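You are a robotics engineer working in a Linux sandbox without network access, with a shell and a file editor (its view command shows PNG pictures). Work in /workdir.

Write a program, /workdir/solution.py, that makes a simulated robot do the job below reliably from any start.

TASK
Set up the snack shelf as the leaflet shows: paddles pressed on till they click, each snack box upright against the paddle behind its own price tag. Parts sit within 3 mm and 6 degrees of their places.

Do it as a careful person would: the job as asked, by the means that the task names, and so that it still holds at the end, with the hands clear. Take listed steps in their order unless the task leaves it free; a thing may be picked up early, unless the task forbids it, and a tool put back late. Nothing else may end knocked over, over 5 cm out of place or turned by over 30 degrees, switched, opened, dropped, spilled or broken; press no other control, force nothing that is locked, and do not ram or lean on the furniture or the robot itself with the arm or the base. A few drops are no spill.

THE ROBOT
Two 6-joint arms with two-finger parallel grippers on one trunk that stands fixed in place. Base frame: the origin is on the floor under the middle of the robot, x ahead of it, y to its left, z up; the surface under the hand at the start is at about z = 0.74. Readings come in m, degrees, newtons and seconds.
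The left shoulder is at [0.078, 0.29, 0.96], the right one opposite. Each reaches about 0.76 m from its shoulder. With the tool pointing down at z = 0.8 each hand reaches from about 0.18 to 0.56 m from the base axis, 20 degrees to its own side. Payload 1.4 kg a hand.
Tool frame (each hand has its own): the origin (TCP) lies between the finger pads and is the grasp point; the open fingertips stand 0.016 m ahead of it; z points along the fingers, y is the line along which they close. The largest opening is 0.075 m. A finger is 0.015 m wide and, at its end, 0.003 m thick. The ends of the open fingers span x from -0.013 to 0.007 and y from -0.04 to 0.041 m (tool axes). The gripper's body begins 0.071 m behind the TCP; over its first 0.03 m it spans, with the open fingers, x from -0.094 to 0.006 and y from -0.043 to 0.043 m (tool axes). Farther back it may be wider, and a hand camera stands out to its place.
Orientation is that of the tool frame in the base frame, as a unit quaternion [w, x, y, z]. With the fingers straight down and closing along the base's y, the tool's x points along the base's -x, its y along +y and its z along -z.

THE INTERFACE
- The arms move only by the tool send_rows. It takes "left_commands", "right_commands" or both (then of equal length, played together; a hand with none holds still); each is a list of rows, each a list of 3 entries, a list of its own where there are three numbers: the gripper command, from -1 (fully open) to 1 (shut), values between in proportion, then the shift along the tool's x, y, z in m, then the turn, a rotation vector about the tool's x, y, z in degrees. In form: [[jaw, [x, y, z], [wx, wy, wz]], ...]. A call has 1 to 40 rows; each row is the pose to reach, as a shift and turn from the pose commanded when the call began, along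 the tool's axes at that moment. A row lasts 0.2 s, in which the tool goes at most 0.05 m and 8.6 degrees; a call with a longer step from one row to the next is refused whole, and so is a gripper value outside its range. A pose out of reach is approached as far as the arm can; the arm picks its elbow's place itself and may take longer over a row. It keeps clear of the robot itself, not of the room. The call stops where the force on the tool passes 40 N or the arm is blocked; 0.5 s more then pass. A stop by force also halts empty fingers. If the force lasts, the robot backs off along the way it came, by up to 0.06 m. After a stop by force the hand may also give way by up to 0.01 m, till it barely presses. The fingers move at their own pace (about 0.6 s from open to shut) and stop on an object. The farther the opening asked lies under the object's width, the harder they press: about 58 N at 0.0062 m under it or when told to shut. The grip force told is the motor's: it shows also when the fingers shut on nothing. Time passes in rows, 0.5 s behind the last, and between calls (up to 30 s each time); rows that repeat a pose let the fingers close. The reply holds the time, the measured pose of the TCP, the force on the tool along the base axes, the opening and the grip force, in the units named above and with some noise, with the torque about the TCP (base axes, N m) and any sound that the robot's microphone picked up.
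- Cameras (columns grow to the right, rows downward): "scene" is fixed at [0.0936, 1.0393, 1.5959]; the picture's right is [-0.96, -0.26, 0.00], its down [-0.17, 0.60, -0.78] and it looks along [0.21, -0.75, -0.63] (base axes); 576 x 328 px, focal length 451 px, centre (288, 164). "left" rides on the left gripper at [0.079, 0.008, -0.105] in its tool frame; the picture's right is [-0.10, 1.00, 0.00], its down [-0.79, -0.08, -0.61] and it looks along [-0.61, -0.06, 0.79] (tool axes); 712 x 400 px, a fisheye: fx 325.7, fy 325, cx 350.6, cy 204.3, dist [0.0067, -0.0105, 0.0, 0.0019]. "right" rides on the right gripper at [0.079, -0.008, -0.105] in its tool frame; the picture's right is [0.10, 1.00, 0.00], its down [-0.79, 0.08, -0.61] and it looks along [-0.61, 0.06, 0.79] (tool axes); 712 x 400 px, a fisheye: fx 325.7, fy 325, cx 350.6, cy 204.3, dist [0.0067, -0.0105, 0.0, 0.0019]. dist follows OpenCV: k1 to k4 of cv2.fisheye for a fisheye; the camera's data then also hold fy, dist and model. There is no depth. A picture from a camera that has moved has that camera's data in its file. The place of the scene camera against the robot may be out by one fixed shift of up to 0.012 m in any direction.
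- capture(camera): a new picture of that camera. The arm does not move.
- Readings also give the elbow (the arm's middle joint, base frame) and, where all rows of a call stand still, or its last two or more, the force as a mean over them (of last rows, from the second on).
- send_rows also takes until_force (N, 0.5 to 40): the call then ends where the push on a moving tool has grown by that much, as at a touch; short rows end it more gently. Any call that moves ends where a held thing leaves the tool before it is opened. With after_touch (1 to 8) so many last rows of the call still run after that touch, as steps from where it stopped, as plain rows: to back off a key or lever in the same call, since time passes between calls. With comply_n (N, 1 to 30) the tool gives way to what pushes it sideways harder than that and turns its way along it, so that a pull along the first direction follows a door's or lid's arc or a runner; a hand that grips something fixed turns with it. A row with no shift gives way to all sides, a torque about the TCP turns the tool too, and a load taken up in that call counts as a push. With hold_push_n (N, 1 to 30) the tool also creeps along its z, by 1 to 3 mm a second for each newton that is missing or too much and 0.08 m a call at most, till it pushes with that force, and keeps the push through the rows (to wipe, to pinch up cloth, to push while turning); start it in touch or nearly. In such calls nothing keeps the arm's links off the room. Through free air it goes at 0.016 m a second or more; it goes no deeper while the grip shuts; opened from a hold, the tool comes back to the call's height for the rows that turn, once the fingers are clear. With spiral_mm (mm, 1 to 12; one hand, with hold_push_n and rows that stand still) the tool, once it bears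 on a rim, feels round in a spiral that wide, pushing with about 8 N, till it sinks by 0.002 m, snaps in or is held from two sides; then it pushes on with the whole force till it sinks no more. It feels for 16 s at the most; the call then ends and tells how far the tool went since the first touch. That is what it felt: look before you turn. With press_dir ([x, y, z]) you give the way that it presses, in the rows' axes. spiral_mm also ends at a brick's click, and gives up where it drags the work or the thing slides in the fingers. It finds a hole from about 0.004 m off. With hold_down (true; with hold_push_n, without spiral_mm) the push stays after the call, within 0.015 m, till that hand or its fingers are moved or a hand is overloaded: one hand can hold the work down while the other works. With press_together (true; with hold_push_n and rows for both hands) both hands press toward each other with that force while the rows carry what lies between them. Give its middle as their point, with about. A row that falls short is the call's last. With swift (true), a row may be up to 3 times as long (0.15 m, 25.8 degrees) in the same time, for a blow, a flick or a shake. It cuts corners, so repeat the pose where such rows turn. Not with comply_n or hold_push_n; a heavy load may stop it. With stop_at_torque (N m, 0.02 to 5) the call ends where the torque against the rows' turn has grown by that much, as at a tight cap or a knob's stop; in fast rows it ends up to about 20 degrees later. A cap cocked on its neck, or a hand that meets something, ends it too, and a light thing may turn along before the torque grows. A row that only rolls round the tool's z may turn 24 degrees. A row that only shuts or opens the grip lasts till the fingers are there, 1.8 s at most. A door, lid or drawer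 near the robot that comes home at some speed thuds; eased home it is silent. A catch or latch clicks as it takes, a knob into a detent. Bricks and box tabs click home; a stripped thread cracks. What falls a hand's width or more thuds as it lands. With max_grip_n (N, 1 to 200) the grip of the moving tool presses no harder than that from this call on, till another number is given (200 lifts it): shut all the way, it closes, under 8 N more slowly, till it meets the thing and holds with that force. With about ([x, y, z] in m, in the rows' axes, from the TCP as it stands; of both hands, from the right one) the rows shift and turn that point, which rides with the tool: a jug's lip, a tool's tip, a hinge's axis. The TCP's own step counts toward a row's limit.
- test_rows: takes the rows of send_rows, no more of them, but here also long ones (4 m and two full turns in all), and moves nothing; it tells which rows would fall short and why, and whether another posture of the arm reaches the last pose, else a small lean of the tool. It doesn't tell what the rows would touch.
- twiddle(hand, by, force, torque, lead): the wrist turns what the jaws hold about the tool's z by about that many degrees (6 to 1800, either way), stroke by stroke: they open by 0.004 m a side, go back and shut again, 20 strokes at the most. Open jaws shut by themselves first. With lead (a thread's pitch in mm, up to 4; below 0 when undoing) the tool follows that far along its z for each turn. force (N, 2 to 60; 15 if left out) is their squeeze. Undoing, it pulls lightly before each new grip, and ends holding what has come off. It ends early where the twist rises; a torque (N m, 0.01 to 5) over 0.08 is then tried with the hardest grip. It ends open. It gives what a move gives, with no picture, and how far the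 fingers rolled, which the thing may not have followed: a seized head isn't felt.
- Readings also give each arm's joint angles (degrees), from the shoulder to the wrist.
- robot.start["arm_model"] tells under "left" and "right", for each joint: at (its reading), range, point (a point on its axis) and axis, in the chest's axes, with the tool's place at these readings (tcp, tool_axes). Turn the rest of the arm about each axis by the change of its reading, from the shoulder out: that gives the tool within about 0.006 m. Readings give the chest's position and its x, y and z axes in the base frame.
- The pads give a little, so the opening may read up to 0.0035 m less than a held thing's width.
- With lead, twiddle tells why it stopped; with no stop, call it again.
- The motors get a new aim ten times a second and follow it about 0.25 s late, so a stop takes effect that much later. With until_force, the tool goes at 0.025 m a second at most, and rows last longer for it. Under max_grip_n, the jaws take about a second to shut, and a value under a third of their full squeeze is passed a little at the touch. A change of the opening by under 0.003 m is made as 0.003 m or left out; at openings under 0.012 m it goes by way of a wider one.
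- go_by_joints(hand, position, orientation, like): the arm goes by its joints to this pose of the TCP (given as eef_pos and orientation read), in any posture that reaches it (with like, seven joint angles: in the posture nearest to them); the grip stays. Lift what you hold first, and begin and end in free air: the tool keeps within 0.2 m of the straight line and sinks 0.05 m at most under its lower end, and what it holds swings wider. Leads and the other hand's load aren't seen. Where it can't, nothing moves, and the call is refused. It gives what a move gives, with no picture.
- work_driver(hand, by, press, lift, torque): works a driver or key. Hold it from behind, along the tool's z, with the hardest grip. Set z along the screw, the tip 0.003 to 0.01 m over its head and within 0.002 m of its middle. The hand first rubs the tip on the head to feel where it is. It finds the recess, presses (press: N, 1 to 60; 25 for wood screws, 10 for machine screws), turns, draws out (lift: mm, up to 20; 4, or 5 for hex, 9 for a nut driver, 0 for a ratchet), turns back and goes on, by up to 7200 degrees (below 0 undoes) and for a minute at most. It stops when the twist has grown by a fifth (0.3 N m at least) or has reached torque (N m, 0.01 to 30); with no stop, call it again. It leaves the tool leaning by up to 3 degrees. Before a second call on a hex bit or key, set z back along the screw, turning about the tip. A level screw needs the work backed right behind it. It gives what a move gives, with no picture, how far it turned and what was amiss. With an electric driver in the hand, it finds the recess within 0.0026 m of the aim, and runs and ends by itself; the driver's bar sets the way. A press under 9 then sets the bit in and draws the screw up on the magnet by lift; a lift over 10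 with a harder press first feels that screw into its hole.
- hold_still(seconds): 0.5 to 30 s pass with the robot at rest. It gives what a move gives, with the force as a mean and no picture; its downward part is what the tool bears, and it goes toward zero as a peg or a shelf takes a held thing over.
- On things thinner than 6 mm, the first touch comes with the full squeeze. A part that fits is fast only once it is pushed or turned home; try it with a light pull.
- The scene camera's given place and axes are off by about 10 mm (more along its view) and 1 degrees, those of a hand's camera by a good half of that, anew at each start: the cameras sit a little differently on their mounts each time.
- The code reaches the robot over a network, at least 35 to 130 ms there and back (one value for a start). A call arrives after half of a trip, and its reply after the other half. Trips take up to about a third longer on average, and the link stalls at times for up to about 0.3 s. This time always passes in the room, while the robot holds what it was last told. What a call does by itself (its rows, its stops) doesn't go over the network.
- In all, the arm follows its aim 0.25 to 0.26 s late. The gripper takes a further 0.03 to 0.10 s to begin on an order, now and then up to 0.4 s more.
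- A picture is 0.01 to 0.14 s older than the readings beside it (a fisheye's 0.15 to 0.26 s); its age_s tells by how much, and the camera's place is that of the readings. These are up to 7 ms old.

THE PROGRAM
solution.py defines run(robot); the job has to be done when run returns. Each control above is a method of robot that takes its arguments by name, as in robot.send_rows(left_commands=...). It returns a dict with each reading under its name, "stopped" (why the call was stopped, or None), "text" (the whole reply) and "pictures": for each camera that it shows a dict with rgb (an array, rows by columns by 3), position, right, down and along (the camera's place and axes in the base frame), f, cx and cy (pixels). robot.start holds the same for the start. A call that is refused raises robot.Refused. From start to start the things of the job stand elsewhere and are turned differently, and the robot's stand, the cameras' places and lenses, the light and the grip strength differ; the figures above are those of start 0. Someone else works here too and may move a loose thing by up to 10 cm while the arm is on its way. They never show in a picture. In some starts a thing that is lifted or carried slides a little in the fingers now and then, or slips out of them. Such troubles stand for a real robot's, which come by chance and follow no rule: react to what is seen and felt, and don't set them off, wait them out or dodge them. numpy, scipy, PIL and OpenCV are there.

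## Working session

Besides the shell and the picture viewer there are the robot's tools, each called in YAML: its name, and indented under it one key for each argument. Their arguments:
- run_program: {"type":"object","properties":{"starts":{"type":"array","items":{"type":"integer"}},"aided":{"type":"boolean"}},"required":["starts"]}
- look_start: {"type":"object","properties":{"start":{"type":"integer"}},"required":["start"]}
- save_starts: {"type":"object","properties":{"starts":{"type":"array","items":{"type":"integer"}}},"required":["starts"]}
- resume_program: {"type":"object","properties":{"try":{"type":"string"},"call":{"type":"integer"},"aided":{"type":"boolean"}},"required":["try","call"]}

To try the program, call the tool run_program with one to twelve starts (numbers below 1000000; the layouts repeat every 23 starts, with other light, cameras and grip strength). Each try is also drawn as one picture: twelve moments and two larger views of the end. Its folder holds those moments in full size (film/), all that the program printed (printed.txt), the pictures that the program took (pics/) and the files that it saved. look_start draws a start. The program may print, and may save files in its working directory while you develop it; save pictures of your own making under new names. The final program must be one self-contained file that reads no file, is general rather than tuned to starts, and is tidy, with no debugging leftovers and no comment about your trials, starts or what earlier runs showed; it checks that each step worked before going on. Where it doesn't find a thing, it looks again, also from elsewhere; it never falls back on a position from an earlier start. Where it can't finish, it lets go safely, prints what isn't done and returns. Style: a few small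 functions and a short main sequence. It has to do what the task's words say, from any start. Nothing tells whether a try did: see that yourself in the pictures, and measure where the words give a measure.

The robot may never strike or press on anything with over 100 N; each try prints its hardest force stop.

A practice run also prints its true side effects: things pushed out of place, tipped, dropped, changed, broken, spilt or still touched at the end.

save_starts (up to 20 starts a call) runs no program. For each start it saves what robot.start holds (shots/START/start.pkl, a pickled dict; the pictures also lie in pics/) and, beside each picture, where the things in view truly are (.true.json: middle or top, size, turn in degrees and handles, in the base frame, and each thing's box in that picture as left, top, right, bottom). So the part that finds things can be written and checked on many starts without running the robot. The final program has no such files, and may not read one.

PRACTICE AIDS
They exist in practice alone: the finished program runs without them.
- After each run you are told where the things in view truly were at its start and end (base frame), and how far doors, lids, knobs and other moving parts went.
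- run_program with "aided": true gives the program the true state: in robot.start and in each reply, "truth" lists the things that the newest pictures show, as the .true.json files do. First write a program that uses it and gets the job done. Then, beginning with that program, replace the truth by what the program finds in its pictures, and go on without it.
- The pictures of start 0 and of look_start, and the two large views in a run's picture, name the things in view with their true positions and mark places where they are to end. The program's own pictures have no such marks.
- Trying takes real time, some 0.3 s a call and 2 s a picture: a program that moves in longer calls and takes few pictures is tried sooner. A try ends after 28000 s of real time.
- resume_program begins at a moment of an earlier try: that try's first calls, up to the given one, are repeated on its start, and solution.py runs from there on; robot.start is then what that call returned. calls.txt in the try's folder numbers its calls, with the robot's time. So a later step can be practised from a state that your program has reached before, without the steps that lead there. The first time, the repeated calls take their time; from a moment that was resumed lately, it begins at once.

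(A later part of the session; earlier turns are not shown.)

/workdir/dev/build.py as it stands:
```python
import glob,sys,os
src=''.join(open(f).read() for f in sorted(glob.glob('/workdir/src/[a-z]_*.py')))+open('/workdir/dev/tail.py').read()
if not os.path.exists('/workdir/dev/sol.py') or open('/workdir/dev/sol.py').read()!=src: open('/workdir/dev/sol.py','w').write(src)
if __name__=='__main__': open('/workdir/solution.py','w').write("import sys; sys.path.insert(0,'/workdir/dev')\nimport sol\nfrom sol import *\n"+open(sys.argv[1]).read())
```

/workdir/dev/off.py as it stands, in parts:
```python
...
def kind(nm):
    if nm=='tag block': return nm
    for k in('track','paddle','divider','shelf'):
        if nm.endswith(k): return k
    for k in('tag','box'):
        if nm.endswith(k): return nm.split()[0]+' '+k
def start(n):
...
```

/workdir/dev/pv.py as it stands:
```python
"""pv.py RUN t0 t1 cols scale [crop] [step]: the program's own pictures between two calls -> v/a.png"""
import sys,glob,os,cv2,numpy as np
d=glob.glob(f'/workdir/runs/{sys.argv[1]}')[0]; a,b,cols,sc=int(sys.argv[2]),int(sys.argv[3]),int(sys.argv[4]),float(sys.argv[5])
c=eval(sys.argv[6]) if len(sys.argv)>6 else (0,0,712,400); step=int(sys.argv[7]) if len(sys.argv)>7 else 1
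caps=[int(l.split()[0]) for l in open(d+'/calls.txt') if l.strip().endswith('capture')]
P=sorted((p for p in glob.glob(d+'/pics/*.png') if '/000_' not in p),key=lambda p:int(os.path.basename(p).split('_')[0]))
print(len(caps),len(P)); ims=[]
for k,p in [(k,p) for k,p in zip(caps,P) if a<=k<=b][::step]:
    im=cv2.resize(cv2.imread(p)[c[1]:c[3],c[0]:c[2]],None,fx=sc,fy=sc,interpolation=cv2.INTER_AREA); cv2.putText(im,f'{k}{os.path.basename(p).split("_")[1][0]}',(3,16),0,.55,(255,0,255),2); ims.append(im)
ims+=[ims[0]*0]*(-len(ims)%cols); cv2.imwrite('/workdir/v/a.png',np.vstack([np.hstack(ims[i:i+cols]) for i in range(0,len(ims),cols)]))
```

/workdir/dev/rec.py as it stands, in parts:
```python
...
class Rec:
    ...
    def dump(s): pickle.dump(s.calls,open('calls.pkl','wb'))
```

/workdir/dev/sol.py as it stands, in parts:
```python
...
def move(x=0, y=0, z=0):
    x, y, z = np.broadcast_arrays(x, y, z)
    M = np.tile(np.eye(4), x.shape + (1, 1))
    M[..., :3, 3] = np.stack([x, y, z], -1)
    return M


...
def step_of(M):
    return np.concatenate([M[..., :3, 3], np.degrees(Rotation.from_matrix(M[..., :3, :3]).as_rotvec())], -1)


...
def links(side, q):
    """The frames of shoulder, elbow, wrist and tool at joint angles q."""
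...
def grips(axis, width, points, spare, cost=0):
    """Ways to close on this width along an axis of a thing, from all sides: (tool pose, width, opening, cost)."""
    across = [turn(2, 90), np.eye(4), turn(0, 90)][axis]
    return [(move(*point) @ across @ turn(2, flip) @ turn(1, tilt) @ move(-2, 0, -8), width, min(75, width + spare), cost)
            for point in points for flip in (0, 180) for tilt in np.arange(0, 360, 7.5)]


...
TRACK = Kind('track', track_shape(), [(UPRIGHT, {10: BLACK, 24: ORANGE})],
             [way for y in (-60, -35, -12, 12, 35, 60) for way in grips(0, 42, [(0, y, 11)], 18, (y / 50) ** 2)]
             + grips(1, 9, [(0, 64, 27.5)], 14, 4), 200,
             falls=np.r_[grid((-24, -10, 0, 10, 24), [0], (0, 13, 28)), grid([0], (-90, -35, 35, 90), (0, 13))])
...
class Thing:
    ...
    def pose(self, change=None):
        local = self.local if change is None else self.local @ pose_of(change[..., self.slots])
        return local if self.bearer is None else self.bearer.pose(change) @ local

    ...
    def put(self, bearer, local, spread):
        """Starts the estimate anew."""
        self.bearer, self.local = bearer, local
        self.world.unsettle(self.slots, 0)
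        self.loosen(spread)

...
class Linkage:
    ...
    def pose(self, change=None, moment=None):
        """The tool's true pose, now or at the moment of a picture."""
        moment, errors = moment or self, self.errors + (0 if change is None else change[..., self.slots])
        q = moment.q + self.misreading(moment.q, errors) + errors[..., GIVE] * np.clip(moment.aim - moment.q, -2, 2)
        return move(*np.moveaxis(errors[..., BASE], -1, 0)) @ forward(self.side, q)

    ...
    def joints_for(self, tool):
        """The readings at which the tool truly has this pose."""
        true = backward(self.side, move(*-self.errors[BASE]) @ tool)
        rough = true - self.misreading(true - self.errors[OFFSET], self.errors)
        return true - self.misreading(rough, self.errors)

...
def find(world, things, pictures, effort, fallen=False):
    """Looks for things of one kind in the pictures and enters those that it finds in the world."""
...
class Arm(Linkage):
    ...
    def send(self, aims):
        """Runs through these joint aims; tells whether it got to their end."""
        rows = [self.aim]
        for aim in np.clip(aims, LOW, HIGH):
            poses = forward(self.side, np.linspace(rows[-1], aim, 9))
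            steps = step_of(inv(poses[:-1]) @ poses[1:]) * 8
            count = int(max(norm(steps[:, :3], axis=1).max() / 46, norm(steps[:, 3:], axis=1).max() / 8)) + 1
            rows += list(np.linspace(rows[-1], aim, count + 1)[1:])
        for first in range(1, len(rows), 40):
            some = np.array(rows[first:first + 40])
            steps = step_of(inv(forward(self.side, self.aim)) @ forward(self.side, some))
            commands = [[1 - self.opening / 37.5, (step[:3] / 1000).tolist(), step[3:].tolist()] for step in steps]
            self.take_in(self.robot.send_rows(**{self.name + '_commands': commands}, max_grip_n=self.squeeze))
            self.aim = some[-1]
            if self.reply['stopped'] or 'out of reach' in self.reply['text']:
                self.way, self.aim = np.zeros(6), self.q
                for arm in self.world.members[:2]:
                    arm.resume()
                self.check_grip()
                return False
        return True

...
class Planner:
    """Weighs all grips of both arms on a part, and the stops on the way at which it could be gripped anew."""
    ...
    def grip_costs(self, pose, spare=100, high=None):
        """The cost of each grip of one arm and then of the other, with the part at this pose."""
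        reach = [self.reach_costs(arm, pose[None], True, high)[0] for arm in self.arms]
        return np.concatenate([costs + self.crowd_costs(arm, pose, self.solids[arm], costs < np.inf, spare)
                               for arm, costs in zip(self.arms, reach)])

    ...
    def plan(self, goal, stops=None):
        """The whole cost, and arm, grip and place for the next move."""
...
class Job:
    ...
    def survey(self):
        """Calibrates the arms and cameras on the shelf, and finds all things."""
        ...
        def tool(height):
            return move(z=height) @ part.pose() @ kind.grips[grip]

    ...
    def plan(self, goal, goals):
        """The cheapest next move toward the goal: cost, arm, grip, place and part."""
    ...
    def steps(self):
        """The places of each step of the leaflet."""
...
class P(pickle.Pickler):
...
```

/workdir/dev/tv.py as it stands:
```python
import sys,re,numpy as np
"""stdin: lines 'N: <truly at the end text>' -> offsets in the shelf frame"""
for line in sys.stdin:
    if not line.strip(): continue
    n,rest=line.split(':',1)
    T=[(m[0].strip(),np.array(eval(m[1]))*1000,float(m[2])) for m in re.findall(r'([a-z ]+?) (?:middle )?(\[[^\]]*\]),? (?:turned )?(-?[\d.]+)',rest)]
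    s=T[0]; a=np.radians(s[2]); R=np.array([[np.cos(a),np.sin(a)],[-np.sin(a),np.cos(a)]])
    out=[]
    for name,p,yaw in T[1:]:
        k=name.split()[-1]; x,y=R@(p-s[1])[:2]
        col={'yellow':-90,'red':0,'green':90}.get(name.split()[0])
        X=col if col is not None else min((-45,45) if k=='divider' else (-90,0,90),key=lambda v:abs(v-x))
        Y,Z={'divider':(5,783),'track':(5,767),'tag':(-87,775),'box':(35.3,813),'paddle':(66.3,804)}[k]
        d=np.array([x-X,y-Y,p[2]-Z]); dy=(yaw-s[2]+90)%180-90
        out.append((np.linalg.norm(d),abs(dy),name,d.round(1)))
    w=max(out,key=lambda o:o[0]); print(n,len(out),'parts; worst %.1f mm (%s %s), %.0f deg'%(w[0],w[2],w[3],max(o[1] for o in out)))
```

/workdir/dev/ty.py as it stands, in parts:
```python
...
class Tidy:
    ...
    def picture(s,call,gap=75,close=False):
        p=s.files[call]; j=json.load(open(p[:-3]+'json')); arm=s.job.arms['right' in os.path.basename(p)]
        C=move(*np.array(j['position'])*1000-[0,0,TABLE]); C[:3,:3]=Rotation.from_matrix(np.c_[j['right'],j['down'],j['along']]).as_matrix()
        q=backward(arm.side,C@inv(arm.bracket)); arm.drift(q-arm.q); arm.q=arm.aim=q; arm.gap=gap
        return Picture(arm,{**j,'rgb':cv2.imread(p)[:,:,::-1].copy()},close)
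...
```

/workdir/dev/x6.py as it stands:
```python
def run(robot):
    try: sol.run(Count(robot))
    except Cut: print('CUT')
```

```bash
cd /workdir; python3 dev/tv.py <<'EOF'
212: shelf [0.418, -0.092, 0.775] -172; divider [0.464, -0.09, 0.783] 8; divider [0.375, -0.103, 0.783] 8; track [0.508, -0.085, 0.767] -173; yellow tag [0.495, 0.006, 0.775] 7; yellow box [0.513, -0.115, 0.813] 8; track [0.33, -0.109, 0.767] -173; red tag [0.406, -0.006, 0.775] 8; red box [0.425, -0.127, 0.813] 7; track [0.419, -0.097, 0.767] -173; green tag [0.317, -0.018, 0.775] 8; green box [0.336, -0.138, 0.813] 8; paddle [0.427, -0.158, 0.804] -173; paddle [0.337, -0.17, 0.804] -171; paddle [0.516, -0.146, 0.804] -172
213: shelf [0.518, -0.01, 0.775] -86; divider [0.526, -0.054, 0.783] -86; divider [0.521, 0.035, 0.783] -86; track [0.517, 0.081, 0.767] -86; yellow tag [0.425, 0.074, 0.775] -86; yellow box [0.546, 0.084, 0.813] -86; track [0.529, -0.1, 0.767] -86; red tag [0.431, -0.016, 0.775] -86; red box [0.553, -0.008, 0.813] 94; track [0.523, -0.01, 0.767] -86; green tag [0.436, -0.106, 0.775] -86; green box [0.559, -0.096, 0.813] -86
215: shelf [0.471, -0.111, 0.775] -95; divider [0.48, -0.067, 0.783] -95; divider [0.473, -0.157, 0.783] -95; track [0.477, -0.112, 0.767] -95; yellow tag [0.392, -0.015, 0.775] -95; yellow box [0.514, -0.026, 0.813] -95; track [0.484, -0.023, 0.767] -95; red tag [0.384, -0.105, 0.775] -95; red box [0.507, -0.114, 0.813] -94; track [0.469, -0.202, 0.767] -95; green tag [0.377, -0.194, 0.775] -95; green box [0.499, -0.205, 0.813] -95; paddle [0.53, -0.207, 0.804] -95
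216: shelf [0.493, -0.131, 0.775] 5; divider [0.537, -0.122, 0.783] 5; divider [0.447, -0.13, 0.783] -175; track [0.582, -0.118, 0.767] 6; yellow tag [0.41, -0.226, 0.775] -175; yellow box [0.402, -0.104, 0.813] -175; track [0.403, -0.134, 0.767] 5; red tag [0.5, -0.219, 0.775] -175; red box [0.49, -0.096, 0.813] -176; track [0.492, -0.126, 0.767] 5; green tag [0.589, -0.211, 0.775] 5; green box [0.58, -0.089, 0.813] 5; paddle [0.398, -0.073, 0.804] 5; paddle [0.486, -0.065, 0.804] 4; paddle [0.576, -0.057, 0.804] 4
217: shelf [0.425, 0.123, 0.775] -92; divider [0.432, 0.168, 0.783] -92; divider [0.429, 0.078, 0.783] -91; track [0.43, 0.124, 0.767] -92; yellow tag [0.34, 0.215, 0.775] -92; yellow box [0.463, 0.212, 0.813] -91; track [0.433, 0.213, 0.767] -92; red tag [0.337, 0.125, 0.775] -92; red box [0.46, 0.12, 0.813] 88; track [0.428, 0.033, 0.767] -92; green tag [0.335, 0.035, 0.775] -92; green box [0.458, 0.031, 0.813] -92; paddle [0.489, 0.031, 0.804] -91
EOF
cat runs/049_start214/printed.txt; awk '{print $1,$2,$4}' runs/049_start214/calls.txt | sed -n 44,200p | sed 's/send_rows/s/;s/capture/C/' | tr '\n' ';'
```

```text
212 14 parts; worst 2.7 mm (green box [-2.4 -1.2  0. ]), 1 deg
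213 11 parts; worst 2.0 mm (yellow box [-1.8 -0.8  0. ]), 0 deg
215 12 parts; worst 1.6 mm (red tag [ 1.6 -0.2  0. ]), 1 deg
216 14 parts; worst 1.8 mm (yellow box [ 1.7 -0.5  0. ]), 1 deg
217 12 parts; worst 1.8 mm (red box [ 1.8 -0.2  0. ]), 1 deg
Not in place: track, paddle, paddle, paddle, divider, divider, yellow tag, red tag, green tag, yellow box, red box, green box
44 56.3 C;45 88.3 s;46 90.7 s;47 90.8 C;48 94.5 s;49 94.5 C;50 98.0 s;51 99.4 s;52 102.6 s;53 102.7 C;54 111.5 s;55 111.6 C;56 115.8 s;57 120.6 s;58 120.7 C;59 122.6 s;60 122.6 C;61 123.8 s;62 125.2 s;63 131.2 s;64 131.2 C;65 142.0 s;66 142.1 C;67 147.3 s;68 147.4 C;69 151.6 s;70 153.0 s;71 156.6 s;72 156.7 C;73 163.4 s;74 163.5 C;75 166.6 s;76 169.6 s;77 169.7 C;78 172.8 s;79 175.2 s;80 175.3 C;81 176.5 s;82 177.7 s;83 181.3 s;84 181.4 C;85 194.5 s;86 194.6 C;87 198.3 s;88 198.4 C;89 201.8 s;90 201.9 C;91 204.9 s;92 206.3 s;93 209.7 s;94 209.8 C;95 218.8 s;96 218.9 C;97 223.6 s;98 223.7 C;99 226.2 s;100 226.2 C;101 227.4 s;102 228.8 s;103 234.8 s;104 234.9 C;105 244.5 s;106 244.6 C;107 250.2 s;108 250.3 C;109 254.6 s;110 255.9 s;111 259.5 s;112 259.6 C;113 263.6 s;114 264.4 go_by_joints;115 265.2 go_by_joints;116 266.4 s;117 269.4 s;118 269.5 C;119 271.7 s;120 271.8 C;121 275.0 s;122 275.1 C;123 276.9 s;124 277.0 C;125 279.0 s;126 279.1 C;127 281.9 s;128 282.0 C;129 285.0 s;130 285.1 C;131 287.4 s;132 287.4 C;133 289.6 s;134 289.7 C;135 291.6 s;136 291.6 C;137 294.2 s;138 298.4 s;139 298.5 C;140 300.3 s;141 300.4 C;142 302.4 s;143 302.5 C;144 318.3 s;145 320.1 s;146 320.2 C;147 322.6 s;148 322.7 C;149 325.7 s;150 325.8 C;151 327.8 s;152 327.9 C;153 329.9 s;154 330.0 C;155 332.8 s;156 332.9 C;157 335.7 s;158 335.8 C;159 338.4 s;160 338.5 C;161 340.9 s;162 341.0 C;163 343.0 s;164 343.1 C;165 345.9 s;166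 347.7 s;167 347.8 C;168 350.2 s;169 350.3 C;170 353.3 s;171 353.4 C;172 355.4 s;173 355.5 C;174 357.7 s;175 357.8 C;176 360.4 s;177 360.5 C;178 363.3 s;179 363.4 C;180 366.0 s;181 366.1 C;182 368.5 s;183 368.6 C;184 370.6 s;185 370.7 C;186 403.5 s;187 408.7 s;188 408.8 C;189 413.4 s;190 413.5 C;191 416.5 s;192 417.9 s;193 421.1 s;194 421.2 C;195 428.3 s;196 428.4 C;197 431.8 s;198 431.9 C;199 433.7 s;200 433.7 C;
```

View /workdir/runs/049_start214/film.png

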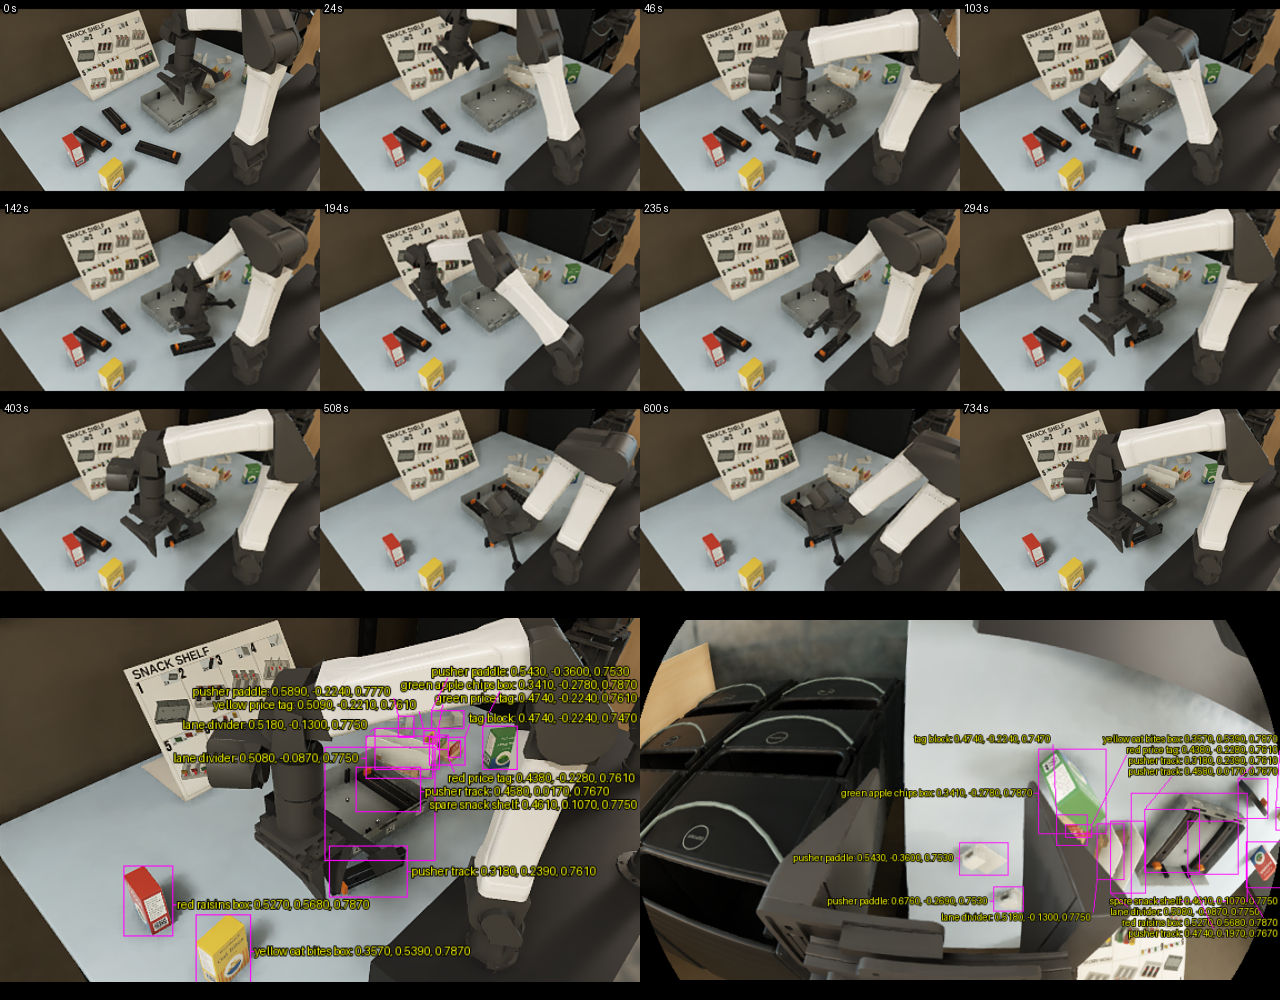

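```bash
cd /workdir; dev/py pv.py 049_start214 94 122 4 .5; sed -n 110,117p runs/049_start214/calls.txt
```

```text
126 126
110 255.9 s send_rows
111 259.5 s send_rows
112 259.6 s capture
113 263.6 s send_rows
114 264.4 s go_by_joints
115 265.2 s go_by_joints
116 266.4 s send_rows
117 269.4 s send_rows
```

View /workdir/v/a.png

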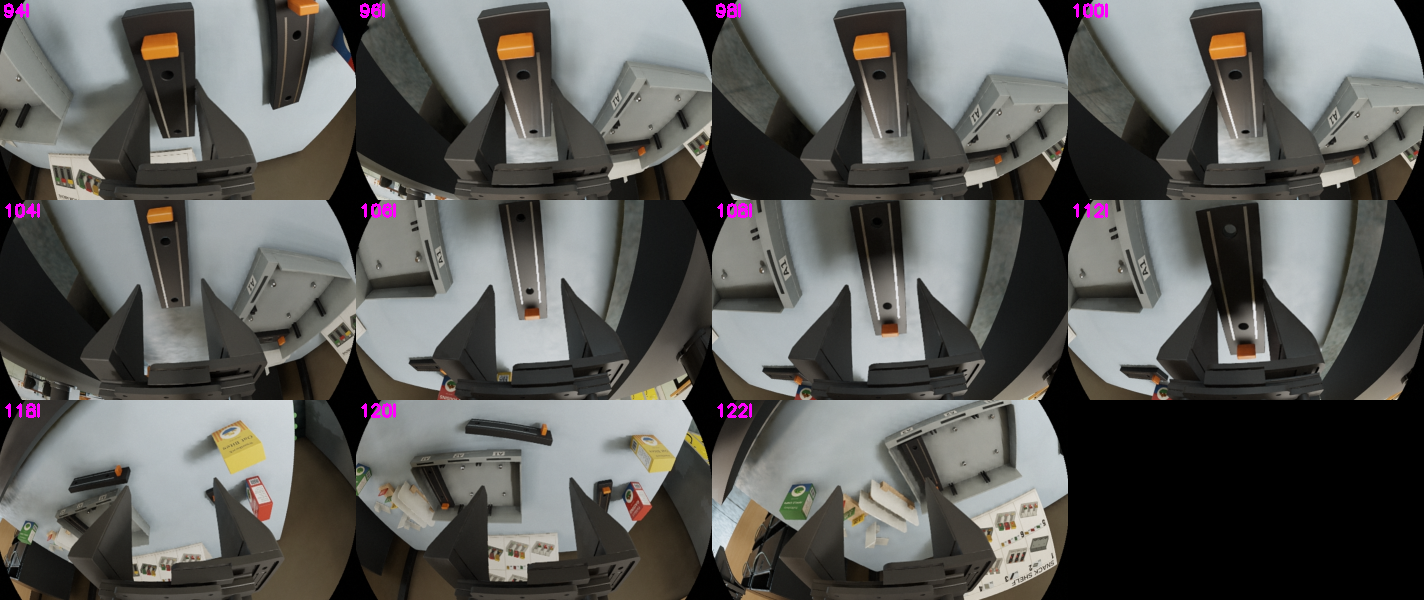

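save_starts:
  starts: [214]

```text
shots/214: start.pkl, pics/000_scene.true.json, pics/000_right.true.json, pics/000_left.true.json
```

```bash
cd /workdir; awk '{print $1,$2,$4}' runs/049_start214/calls.txt | sed -n 200,400p | sed 's/send_rows/s/;s/capture/C/' | tr '\n' ';'; dev/py pv.py 049_start214 186 397 8 .25
```

```text
200 433.7 C;201 434.9 s;202 436.1 s;203 439.7 s;204 439.8 C;205 447.1 s;206 447.2 C;207 451.0 s;208 451.1 C;209 454.0 s;210 455.4 s;211 458.6 s;212 458.7 C;213 465.5 s;214 465.6 C;215 469.0 s;216 469.1 C;217 471.9 s;218 471.9 C;219 473.1 s;220 474.5 s;221 478.1 s;222 478.2 C;223 484.2 s;224 484.3 C;225 490.7 s;226 491.5 go_by_joints;227 492.3 go_by_joints;228 496.3 s;229 496.4 C;230 497.8 s;231 498.6 go_by_joints;232 499.4 go_by_joints;233 501.8 s;234 501.8 C;235 508.5 s;236 509.3 go_by_joints;237 510.1 go_by_joints;238 514.1 s;239 514.2 C;240 521.4 s;241 521.5 C;242 523.0 s;243 523.8 go_by_joints;244 524.5 go_by_joints;245 525.8 s;246 534.4 s;247 536.1 s;248 539.4 s;249 540.2 go_by_joints;250 541.0 go_by_joints;251 541.1 C;252 550.0 s;253 550.8 go_by_joints;254 551.6 go_by_joints;255 555.2 s;256 555.3 C;257 562.2 s;258 563.0 go_by_joints;259 563.8 go_by_joints;260 567.8 s;261 567.9 C;262 569.2 s;263 570.0 go_by_joints;264 570.8 go_by_joints;265 572.8 s;266 573.6 go_by_joints;267 574.4 go_by_joints;268 574.5 C;269 576.3 s;270 577.1 go_by_joints;271 577.9 go_by_joints;272 582.0 s;273 582.1 C;274 583.6 s;275 584.4 go_by_joints;276 585.2 go_by_joints;277 587.3 s;278 587.4 C;279 589.4 s;280 590.2 go_by_joints;281 591.0 go_by_joints;282 593.5 s;283 593.6 C;284 595.7 s;285 596.5 go_by_joints;286 597.3 go_by_joints;287 599.9 s;288 600.0 C;289 602.0 s;290 602.9 go_by_joints;291 603.6 go_by_joints;292 606.1 s;293 606.2 C;294 608.1 s;295 608.9 go_by_joints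;296 609.7 go_by_joints;297 612.1 s;298 612.2 C;299 614.1 s;300 615.0 go_by_joints;301 615.8 go_by_joints;302 618.3 s;303 618.4 C;304 619.5 s;305 620.3 go_by_joints;306 621.1 go_by_joints;307 623.5 s;308 623.6 C;309 625.0 s;310 625.9 go_by_joints;311 628.6 s;312 628.7 C;313 630.6 s;314 631.4 go_by_joints;315 632.2 go_by_joints;316 634.9 s;317 635.0 C;318 636.9 s;319 637.7 go_by_joints;320 638.5 go_by_joints;321 641.1 s;322 641.1 C;323 643.0 s;324 643.9 go_by_joints;325 644.6 go_by_joints;326 647.2 s;327 647.3 C;328 649.2 s;329 650.0 go_by_joints;330 650.8 go_by_joints;331 653.3 s;332 653.4 C;333 655.3 s;334 656.1 go_by_joints;335 656.9 go_by_joints;336 659.5 s;337 659.5 C;338 661.4 s;339 662.2 go_by_joints;340 663.0 go_by_joints;341 665.5 s;342 665.6 C;343 667.5 s;344 668.4 go_by_joints;345 669.1 go_by_joints;346 671.7 s;347 671.7 C;348 673.6 s;349 674.4 go_by_joints;350 675.2 go_by_joints;351 677.8 s;352 677.9 C;353 679.7 s;354 680.5 go_by_joints;355 681.3 go_by_joints;356 683.9 s;357 683.9 C;358 685.8 s;359 686.6 go_by_joints;360 687.4 go_by_joints;361 690.0 s;362 690.1 C;363 691.8 s;364 692.6 go_by_joints;365 693.4 go_by_joints;366 695.9 s;367 696.0 C;368 698.0 s;369 698.8 go_by_joints;370 699.5 go_by_joints;371 702.0 s;372 702.1 C;373 704.0 s;374 704.8 go_by_joints;375 705.6 go_by_joints;376 708.2 s;377 708.3 C;378 710.2 s;379 711.0 go_by_joints;380 711.8 go_by_joints;381 714.3 s;382 714.4 C;383 716.3 s;384 717.1 go_by_joints;385 717.9 go_by_joints;386 720.5 s;387 720.6 C;388 722.3 s;389 723.1 go_by_joints;390 723.9 go_by_joints;391 726.5 s;392 726.6 C;393 728.3 s;394 729.1 go_by_joints;395 729.9 go_by_joints;396 733.9 s;126 126
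```

View /workdir/v/a.png

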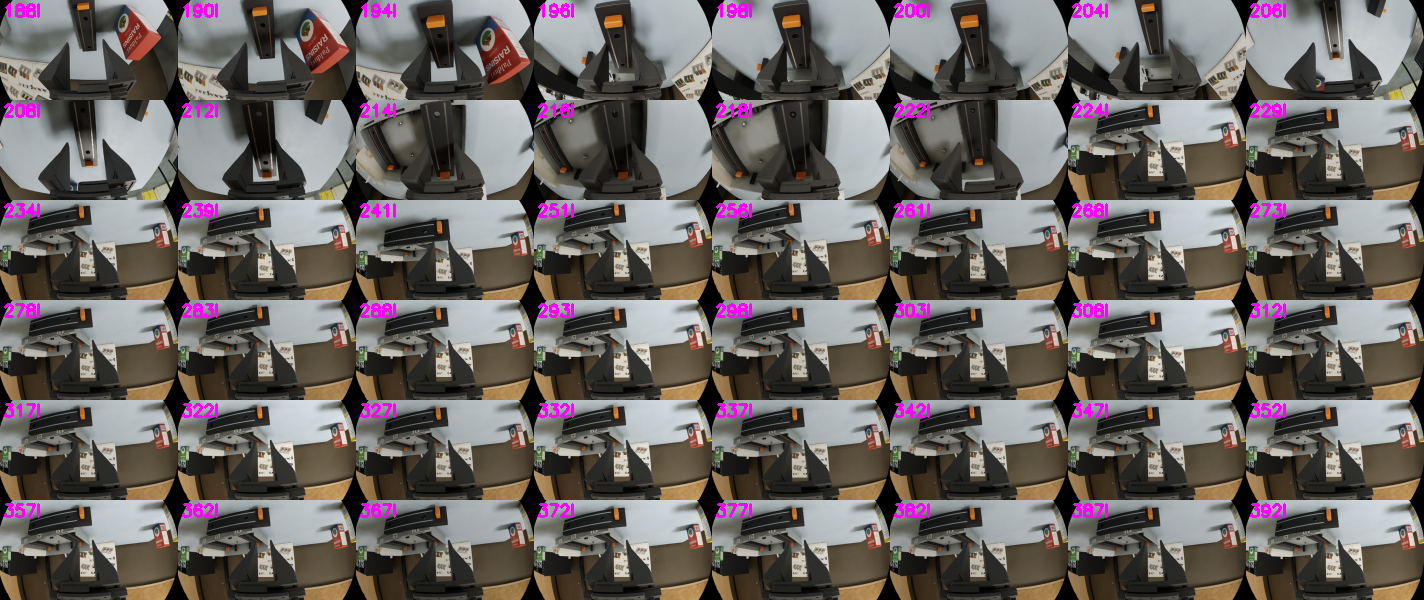

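```bash
cd /workdir; cat > solution.py <<'EOF'
def run(robot):
    print(robot.start['stopped'])
    print(robot.start['text'][:1500])
EOF
```

```text
(no output)
```

resume_program:
  try: "049_start214"
  call: 225

```text
start 214: the program ran to its end; ended at 491 s after 0 calls; force stops 0; side effects: none; picture: runs/051_start214/film.png
truly, at the start (base frame, m): spare snack shelf middle [0.461, 0.107, 0.775], turned -96.0 degrees; lane divider middle [0.508, -0.087, 0.775], turned -77.0 degrees; lane divider middle [0.518, -0.13, 0.775], turned -77.0 degrees; pusher track middle [0.347, 0.353, 0.755], turned 112.0 degrees; yellow price tag middle [0.509, -0.221, 0.761], turned -84.0 degrees; yellow oat bites box middle [0.357, 0.539, 0.787], turned -82.0 degrees; pusher track middle [0.581, 0.358, 0.755], turned 82.0 degrees; red price tag middle [0.438, -0.228, 0.761], turned -84.0 degrees; red raisins box middle [0.527, 0.568, 0.787], turned -5.0 degrees; pusher track middle [0.565, 0.481, 0.755], turned 101.0 degrees; green price tag middle [0.474, -0.224, 0.761], turned -84.0 degrees; green apple chips box middle [0.341, -0.278, 0.787], turned -123.0 degrees; pusher paddle middle [0.676, -0.269, 0.753], turned 137.0 degrees; pusher paddle middle [0.589, -0.224, 0.777], turned -73.0 degrees; pusher paddle middle [0.543, -0.36, 0.753], turned 143.0 degrees; tag block middle [0.474, -0.224, 0.747], turned -84.0 degrees
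truly, at the end (base frame, m): spare snack shelf middle [0.461, 0.107, 0.775], turned -96.0 degrees; lane divider middle [0.508, -0.087, 0.775], turned -77.0 degrees; lane divider middle [0.518, -0.13, 0.775], turned -77.0 degrees; pusher track middle [0.458, 0.017, 0.767], turned -95.0 degrees; yellow price tag middle [0.509, -0.221, 0.761], turned -84.0 degrees; yellow oat bites box middle [0.357, 0.539, 0.787], turned -82.0 degrees; pusher track middle [0.318, 0.239, 0.761], turned 117.0 degrees; red price tag middle [0.438, -0.228, 0.761], turned -84.0 degrees; red raisins box middle [0.527, 0.568, 0.787], turned -5.0 degrees; pusher track middle [0.474, 0.197, 0.767], turned -95.0 degrees; green price tag middle [0.474, -0.224, 0.761], turned -84.0 degrees; green apple chips box middle [0.341, -0.278, 0.787], turned -123.0 degrees; pusher paddle middle [0.676, -0.269, 0.753], turned 137.0 degrees; pusher paddle middle [0.589, -0.224, 0.777], turned -73.0 degrees; pusher paddle middle [0.543, -0.36, 0.753], turned 143.0 degrees; tag block middle [0.474, -0.224, 0.747], turned -84.0 degrees
truly, parts that move: deposit bin drawer slides from 0 (shut) to 260 (open) mm: 0 at the start, 0 to 0 on the way, 0 at the end
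None
time_s: 490.7
left_eef_pos: [0.3177, 0.3044, 0.7974]
left_orientation: [0.358, 0.13, 0.922, -0.065]
left_wrist_force: [-0.9, 2.3, 2.9]
left_torque: [-0.07, 0.1, -0.03]
left_finger_gap: 0.0231
left_gripper_force: 0.0
left_joint angles: [-9.7, -2.4, 0.0, 165.4, -22.2, 71.5, -19.1]
left_elbow: [0.0689, 0.302, 1.224]
left hand out of reach, approached as far as the arm can: row 27 (row 27: the arm would meet the robot's body; short by 0.004 m and 2.0 degrees)
right_eef_pos: [0.228, -0.4423, 0.9759]
right_orientation: [-0.001, 0.02, 1.0, 0.007]
right_wrist_force: [2.1, 0.1, 0.1]
right_torque: [-0.06, -0.03, -0.07]
right_finger_gap: 0.0749
right_gripper_force: 0.0
right_joint angles: [-34.6, -3.0, 0.0, 108.5, 75.0, 89.4, -32.3]
right_elbow: [0.065, -0.304, 1.224]
left joints allow a turn about the tool's z of: [70.0, 0.0]
chest position: [0.0001, -0.0, 0.96]
chest axes: [[1.0, 0.0, 0.0], [0.0, 1.0, 0.0], [0.0, 0.0, 1.0]]
```

```bash
cd /workdir; cp keep/solution_047.py solution.py
```

```text
(no output)
```

```bash
cd /workdir; for d in runs/03[0-6]_* runs/04[02]_*; do [ -f $d/log.txt ] && { m=$(grep -E "MISSING|left the|leaves|thud" $d/log.txt | grep -v STOCK | cut -c1-70 | tr '\n' ';' | cut -c1-260); [ -n "$m" ] && echo "$(basename $d): $m"; }; done; echo; for d in runs/03[89]_* runs/04[689]_*; do echo -n "$(basename $d) $(grep go_by $d/calls.txt | awk 'NR>2 && NR%2==1{printf "%s ",$1}' | cut -c1-60); "; done
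```

```text
030_start0: [72]       text stopped in row 5 (left hand): the held thing left the ;[74] MISSING track;
031_start13: [99] MISSING track;
031_start3: [111] MISSING track;
032_start28: [153] MISSING track;
032_start34: [216]       text stopped in row 1 (right hand): the held thing left th;[219] MISSING track;[432] MISSING paddle;[503] MISSING paddle;[637] MISSING paddle;
032_start35: [245] MISSING paddle;
033_start39: [341] MISSING shelf;
034_start55: [376] MISSING green tag;
034_start57: [163]       text stopped in row 10 (right hand): the held thing left t;[166] MISSING track;[625] MISSING shelf;
034_start64: [194] MISSING paddle;
035_start32: [67] MISSING track;
035_start41: [257] MISSING paddle;[422] MISSING paddle;
036_start46: [92]       text stopped in row 1 (right hand): the held thing left the;[95] MISSING track;[232] MISSING paddle;[294] MISSING paddle;
036_start53: [279] MISSING paddle;
040_start74: [160] MISSING track;
042_start104: [302]       text stopped in row 23 (left hand): the held thing left th;[305] MISSING divider;
042_start80: [182] MISSING shelf;
042_start97: [156] MISSING track;

038_start48 ; 038_start59 ; 038_start66 ; 038_start67 ; 038_start68 ; 039_start74 105 207 ; 039_start76 ; 039_start78 ; 039_start79 181 ; 039_start80 ; 039_start81 ; 039_start87 ; 046_start200 856 ; 046_start201 ; 046_start202 ; 046_start203 ; 046_start204 ; 046_start205 ; 048_start206 171 ; 048_start207 ; 048_start208 ; 048_start209 ; 048_start210 ; 048_start211 ; 049_start212 118 ; 049_start213 ; 049_start214 114 226 231 236 243 249 253 258 263 266 270 275 280 285 290 ; 049_start215 ; 049_start216 ; 049_start217 ; 
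```

```bash
cd /workdir; dev/py build.py x6.py; cat > /tmp/t.py <<'EOF'
from ty import *
import sol,sys
sol.log=lambda *a: None
T=Tidy('049_start214'); P=T.survey(True); job=T.job; S=job.steps()
tr=job.stock[TRACK]
for g,t in zip([S[0][0],S[0][2]],tr): t.put(g.bearer,g.local,np.ones(6)*.35); t.known=True
tr[2].known=False; tr[2].put(job.shelf,np.eye(4),np.ones(6))
ps=[T.picture(c) for c in T.files if 145<=c<=185]
print(find(job.world,[tr[2]],ps,1,True), step_of(tr[2].pose()), tr[2].pose().round(2))
pickle.dump(tr[2].pose(),open('/tmp/side.pkl','wb'))
sol.P(open('/tmp/j214.pkl','wb')).dump((job,)) if 0 else None
for k in range(8):
    pl=Planner(job.arms,tr[2],job.failures,job.shunned); st=pl.grip_costs(tr[2].pose()); n=len(pl.grips)
    if k==0:
        for i in np.flatnonzero(st<np.inf):
            arm=job.arms[i//n]; tool=tr[2].pose()@pl.grips[i%n]; q=arm.joints_for(tool)
            print(arm.name,i%n,round(st[i],1),'tilt %.0f'%np.degrees(np.arccos(-tool[2,2])),q, 'cam',(tool@move(85,0,-114))[:3,3],'wrist',links(arm.side,q)[2][:3,3])
    t0=time.process_time(); c,arm,g,place,part=job.plan(S[0][1],S[0]); print(k,round(c,1),arm.name,g,place.pose()[:3,3],'%.1fs'%(time.process_time()-t0))
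    job.failures.append((arm,part,part.kind.grips[g]))
EOF
dev/py /tmp/t.py; cp keep/solution_047.py solution.py; cat dev/x9.py; cat rs
```

```text
True [566.9 477.8   0.    0.2   1.2 100.6] [[ -0.2  -1.    0.  566.9]
 [  1.   -0.2   0.  477.8]
 [ -0.    0.    1.    0. ]
 [  0.    0.    0.    1. ]]
left 67 4.9 tilt 37 [-20.   64.9  61.2  19.3  84.2  -6.2] cam [489.  463.8  58.6] wrist [522.6 468.5 236.4]
left 68 6.5 tilt 29 [-19.7  74.5  38.9  39.6  85.3  -6.6] cam [496.3 465.3  76.4] wrist [552.6 476.  248.9]
left 161 4.0 tilt 52 [-21.3  53.6  94.4 -17.9  81.6  -5.2] cam [456.8 457.3  21.3] wrist [445.2 449.8 201. ]
left 162 3.7 tilt 44 [-20.9  55.1  85.2  -2.6  82.7  -6. ] cam [459.4 458.   40.4] wrist [470.5 456.4 220.7]
left 163 3.3 tilt 37 [-20.5  58.8  73.4  13.2  83.9  -6.5] cam [464.4 459.1  59. ] wrist [498.2 463.4 236.9]
left 164 2.8 tilt 29 [-20.1  65.1  57.6  30.2  85.1  -6.9] cam [471.8 460.7  76.8] wrist [527.8 470.9 249.3]
left 257 3.1 tilt 52 [-21.8  50.1 101.8 -21.9  81.2  -5.6] cam [434.2 453.1  21.7] wrist [423.  445.  201.5]
left 258 2.8 tilt 44 [-21.3  51.1  93.4  -6.8  82.4  -6.3] cam [436.8 453.8  40.8] wrist [448.1 451.6 221.2]
left 259 2.4 tilt 37 [-20.9  54.   82.8   8.5  83.6  -6.9] cam [441.8 454.9  59.4] wrist [475.7 458.8 237.4]
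left 260 1.9 tilt 29 [-20.5  59.1  69.6  24.3  84.9  -7.3] cam [449.2 456.5  77.1] wrist [505.3 466.3 249.8]
left 261 1.3 tilt 22 [-20.1  67.1  51.4  41.9  86.1  -7.5] cam [458.7 458.4  93.8] wrist [536.3 474.  258.2]
left 353 2.6 tilt 52 [-22.4  46.8 109.  -25.7  80.7  -5.9] cam [410.6 448.6  22. ] wrist [399.9 439.9 202. ]
left 354 2.3 tilt 44 [-21.9  47.3 101.2 -10.7  82.   -6.7] cam [413.2 449.3  41.2] wrist [424.9 446.6 221.7]
left 355 1.9 tilt 37 [-21.4  49.6  91.5   4.2  83.3  -7.3] cam [418.2 450.5  59.8] wrist [452.4 453.8 237.9]
left 356 1.4 tilt 29 [-20.9  53.8  79.9  19.3  84.7  -7.7] cam [425.6 452.   77.5] wrist [481.8 461.4 250.2]
left 357 1.0 tilt 22 [-20.5  60.1  65.3  35.1  86.   -7.9] cam [435.2 454.   94.2] wrist [512.7 469.2 258.6]
left 358 1.1 tilt 14 [-20.1  70.1  44.5  53.5  87.3  -7.9] cam [446.8 456.3 109.4] wrist [544.6 477.2 262.8]
left 449 2.6 tilt 52 [-23.   43.8 115.5 -29.3  80.2  -6.4] cam [388.  444.4  22.4] wrist [377.8 435.1 202.5]
left 450 2.3 tilt 44 [-22.5  43.9 108.1 -14.3  81.6  -7.2] cam [390.6 445.1  41.5] wrist [402.7 441.8 222.2]
left 451 1.9 tilt 37 [-21.9  45.7  99.2   0.4  83.   -7.8] cam [395.6 446.2  60.1] wrist [430.1 449.1 238.4]
left 452 1.5 tilt 29 [-21.4  49.3  88.5  15.1  84.4  -8.1] cam [403.  447.8  77.9] wrist [459.4 456.8 250.7]
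left 453 1.1 tilt 22 [-20.9  54.7  75.8  30.   85.8  -8.3] cam [412.5 449.8  94.5] wrist [490.2 464.6 259. ]
left 454 0.8 tilt 14 [-20.5  62.3  59.8  45.9  87.2  -8.3] cam [424.2 452.1 109.8] wrist [521.9 472.6 263.2]
left 455 5.6 tilt 7 [-20.1  75.1  34.3  66.2  88.4  -8.2] cam [437.7 454.8 123.3] wrist [554.2 480.5 263.3]
left 545 3.2 tilt 52 [-23.8  40.8 122.3 -33.   79.6  -6.9] cam [363.4 439.8  22.8] wrist [353.9 429.7 203. ]
left 546 2.9 tilt 44 [-23.2  40.4 115.3 -17.9  81.1  -7.7] cam [366.  440.5  41.9] wrist [378.7 436.6 222.7]
left 547 2.6 tilt 37 [-22.6  41.8 106.8  -3.3  82.6  -8.3] cam [371.  441.6  60.5] wrist [405.9 444.  238.9]
left 548 2.2 tilt 29 [-22.   44.9  97.   11.   84.1  -8.6] cam [378.4 443.2  78.3] wrist [435.1 451.7 251.2]
left 549 1.8 tilt 22 [-21.5  49.6  85.7  25.3  85.6  -8.8] cam [388.  445.1  95. ] wrist [465.8 459.7 259.5]
left 550 1.6 tilt 14 [-21.   55.9  72.2  39.9  87.1  -8.8] cam [399.6 447.5 110.2] wrist [497.4 467.7 263.7]
left 551 1.5 tilt 7 [-20.5  64.7  55.   55.9  88.4  -8.6] cam [413.1 450.2 123.7] wrist [529.4 475.6 263.7]
left 592 11.6 tilt 59 [ -5.7  64.9  62.8  64.2 149.9 101. ] cam [531.4 321.6  19.2] wrist [547.2 348.8 230.1]
left 593 5.3 tilt 52 [ -7.9  61.2  66.2  59.5 142.7  95.8] cam [531.7 321.7  38.5] wrist [537.8 365.9 246.1]
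left 594 5.0 tilt 44 [-10.2  58.6  68.1  57.  135.3  91.8] cam [531.5 324.3  57.6] wrist [530.  384.8 259.1]
left 595 4.7 tilt 37 [-12.8  57.   68.8  55.8 127.7  88.5] cam [530.9 329.2  76.2] wrist [523.5 405.1 269.3]
left 596 4.4 tilt 29 [-15.5  56.2  68.5  55.7 120.   85.6] cam [529.8 336.6  94. ] wrist [517.8 426.6 276.7]
left 597 4.2 tilt 22 [-18.2  56.3  67.3  56.5 112.3  83. ] cam [528.3 346.2 110.7] wrist [513.1 449.1 281.1]
left 598 4.1 tilt 14 [-21.   57.2  65.2  58.  104.7  80.4] cam [526.4 357.8 126. ] wrist [509.1 472.2 282.5]
left 599 4.0 tilt 7 [-23.7  59.   62.2  60.3  97.2  77.9] cam [524.1 371.2 139.7] wrist [505.9 495.7 280.9]
left 646 4.3 tilt 16 [-21.1  59.2  61.4  65.3  74.6 -99.8] cam [485.1 577.4 123.8] wrist [515.4 476.  282.5]
left 647 4.0 tilt 8 [-18.4  57.7  64.6  61.8  82.  -96.7] cam [487.8 564.3 137.7] wrist [517.7 452.  281.3]
left 648 4.0 tilt 1 [-15.6  57.1  66.8  59.2  89.6 -93.9] cam [490.8 549.5 149.7] wrist [520.8 428.8 277.1]
left 649 4.0 tilt 7 [-12.9  57.3  68.   57.4  97.2 -91.2] cam [494.  533.3 159.7] wrist [524.6 406.6 269.9]
left 650 4.1 tilt 14 [-10.4  58.4  68.4  56.3 104.8 -88.6] cam [497.4 515.9 167.4] wrist [529.1 385.8 259.8]
left 651 4.2 tilt 22 [ -8.   60.2  68.   56.  112.3 -86. ] cam [500.9 497.7 172.7] wrist [534.  366.5 247.1]
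left 652 4.4 tilt 29 [ -5.8  62.7  66.7  56.4 119.8 -83.4] cam [504.4 478.9 175.6] wrist [539.5 349.  231.8]
left 653 4.7 tilt 37 [ -3.9  66.   64.5  57.8 127.2 -80.5] cam [508.  460.  175.9] wrist [545.3 333.5 214.2]
left 654 5.0 tilt 44 [ -2.4  70.   61.1  60.2 134.5 -77.3] cam [511.5 441.1 173.8] wrist [551.7 320.3 194.4]
0 9.0 left 358 [280. 120.   0.] 1.3s
1 9.9 left 453 [280. 120.   0.] 1.3s
2 12.7 left 649 [467.5 104.6  12.5] 0.0s
3 10.4 left 551 [280. 280.   0.] 1.4s
4 10.7 left 260 [280. 160.   0.] 1.4s
5 11.9 left 354 [360. 400.   0.] 1.3s
6 13.2 left 547 [400. 400.   0.] 1.4s
7 13.8 left 162 [280. 240.   0.] 1.4s
def run(robot):
    rng=np.random.default_rng(int(abs(robot.start['left_eef_pos'][0])*1e4+abs(robot.start['right_eef_pos'][1])*1e5))
    job=Job(Count(robot)); Dev.limit=330; Dev.secs=1500
    plain=Job.come_over; left=[int(rng.integers(0,3))]
    def come_over(self,arm,place,high,low,targets):
        if place.bearer is self.shelf:
            left[0]-=1
            if left[0]==-1:
                pose=place.pose(move(rng.uniform(-50,50),rng.uniform(-70,15),rng.uniform(75,100))@turn(2,rng.uniform(-35,35)))
                arm.travel(arm.bringing(pose)); log('text DROP',step_of(inv(self.shelf.pose())@pose))
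                arm.set_fingers(75); arm.set_fingers(0); arm.check_grip()
        return plain(self,arm,place,high,low,targets)
    Job.come_over=come_over
    try:
        job.survey(); job.fill(job.steps()[0]); job.empty_hands(); job.park()
    except Cut: print('CUT')
#!/bin/bash
# rs RUN CALL FIRST LAST MORE : solution.py resumes from a checkpoint
cd /workdir; printf "PATH='/workdir/runs/$1/c%04d.pkl'; FIRST,LAST,MORE=$3,$4,$5\n" $2 | cat - dev/x7.py > dev/x8.py; dev/py build.py x8.py
```

```bash
cd /workdir; dev/py build.py x6.py; cat > /tmp/t.py <<'EOF'
from ty import *
import sol,sys
sol.log=lambda *a: None
T=Tidy('049_start214'); P=T.survey(True); job=T.job; S=job.steps()
tr=job.stock[TRACK]; tr.sort(key=lambda t:-t.pose()[1,3])
g=S[0][2]; tr[1].put(g.bearer,g.local,np.ones(6)*.35)
tr[2].known=False; tr[2].put(job.shelf,np.eye(4),np.ones(6))
ps=[T.picture(c) for c in T.files if 145<=c<=185]
print(find(job.world,[tr[2]],ps,1,True), tr[2].pose().round(2))
g=S[0][0]; tr[0].put(g.bearer,g.local,np.ones(6)*.35)
for k in range(8):
    pl=Planner(job.arms,tr[2],job.failures,job.shunned); st=pl.grip_costs(tr[2].pose()); n=len(pl.grips)
    if k==0:
        for i in np.flatnonzero(st<np.inf):
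            arm=job.arms[i//n]; tool=tr[2].pose()@pl.grips[i%n]; q=arm.joints_for(tool)
            print(arm.name,i%n,round(st[i],1),'tilt %.0f'%np.degrees(np.arccos(-tool[2,2])),q, 'cam',(tool@move(85,0,-114))[:3,3],'wrist',links(arm.side,q)[2][:3,3])
    c,arm,g,place,part=job.plan(S[0][1],S[0]); print(k,round(c,1),arm.name,g,place.pose()[:3,3])
    job.failures.append((arm,part,part.kind.grips[g]))
EOF
dev/py /tmp/t.py; cp keep/solution_047.py solution.py
```

```text
False [[ -0.1   1.    0.  462.4]
 [ -1.   -0.1   0.  105.2]
 [  0.   -0.    1.    0. ]
 [  0.    0.    0.    1. ]]Traceback (most recent call last):
  File "/tmp/t.py", line 17, in <module>
    c,arm,g,place,part=job.plan(S[0][1],S[0]); print(k,round(c,1),arm.name,g,place.pose()[:3,3])
    ^^^^^^^^^^^^^^^^^^
ValueError: not enough values to unpack (expected 5, got 1)
```

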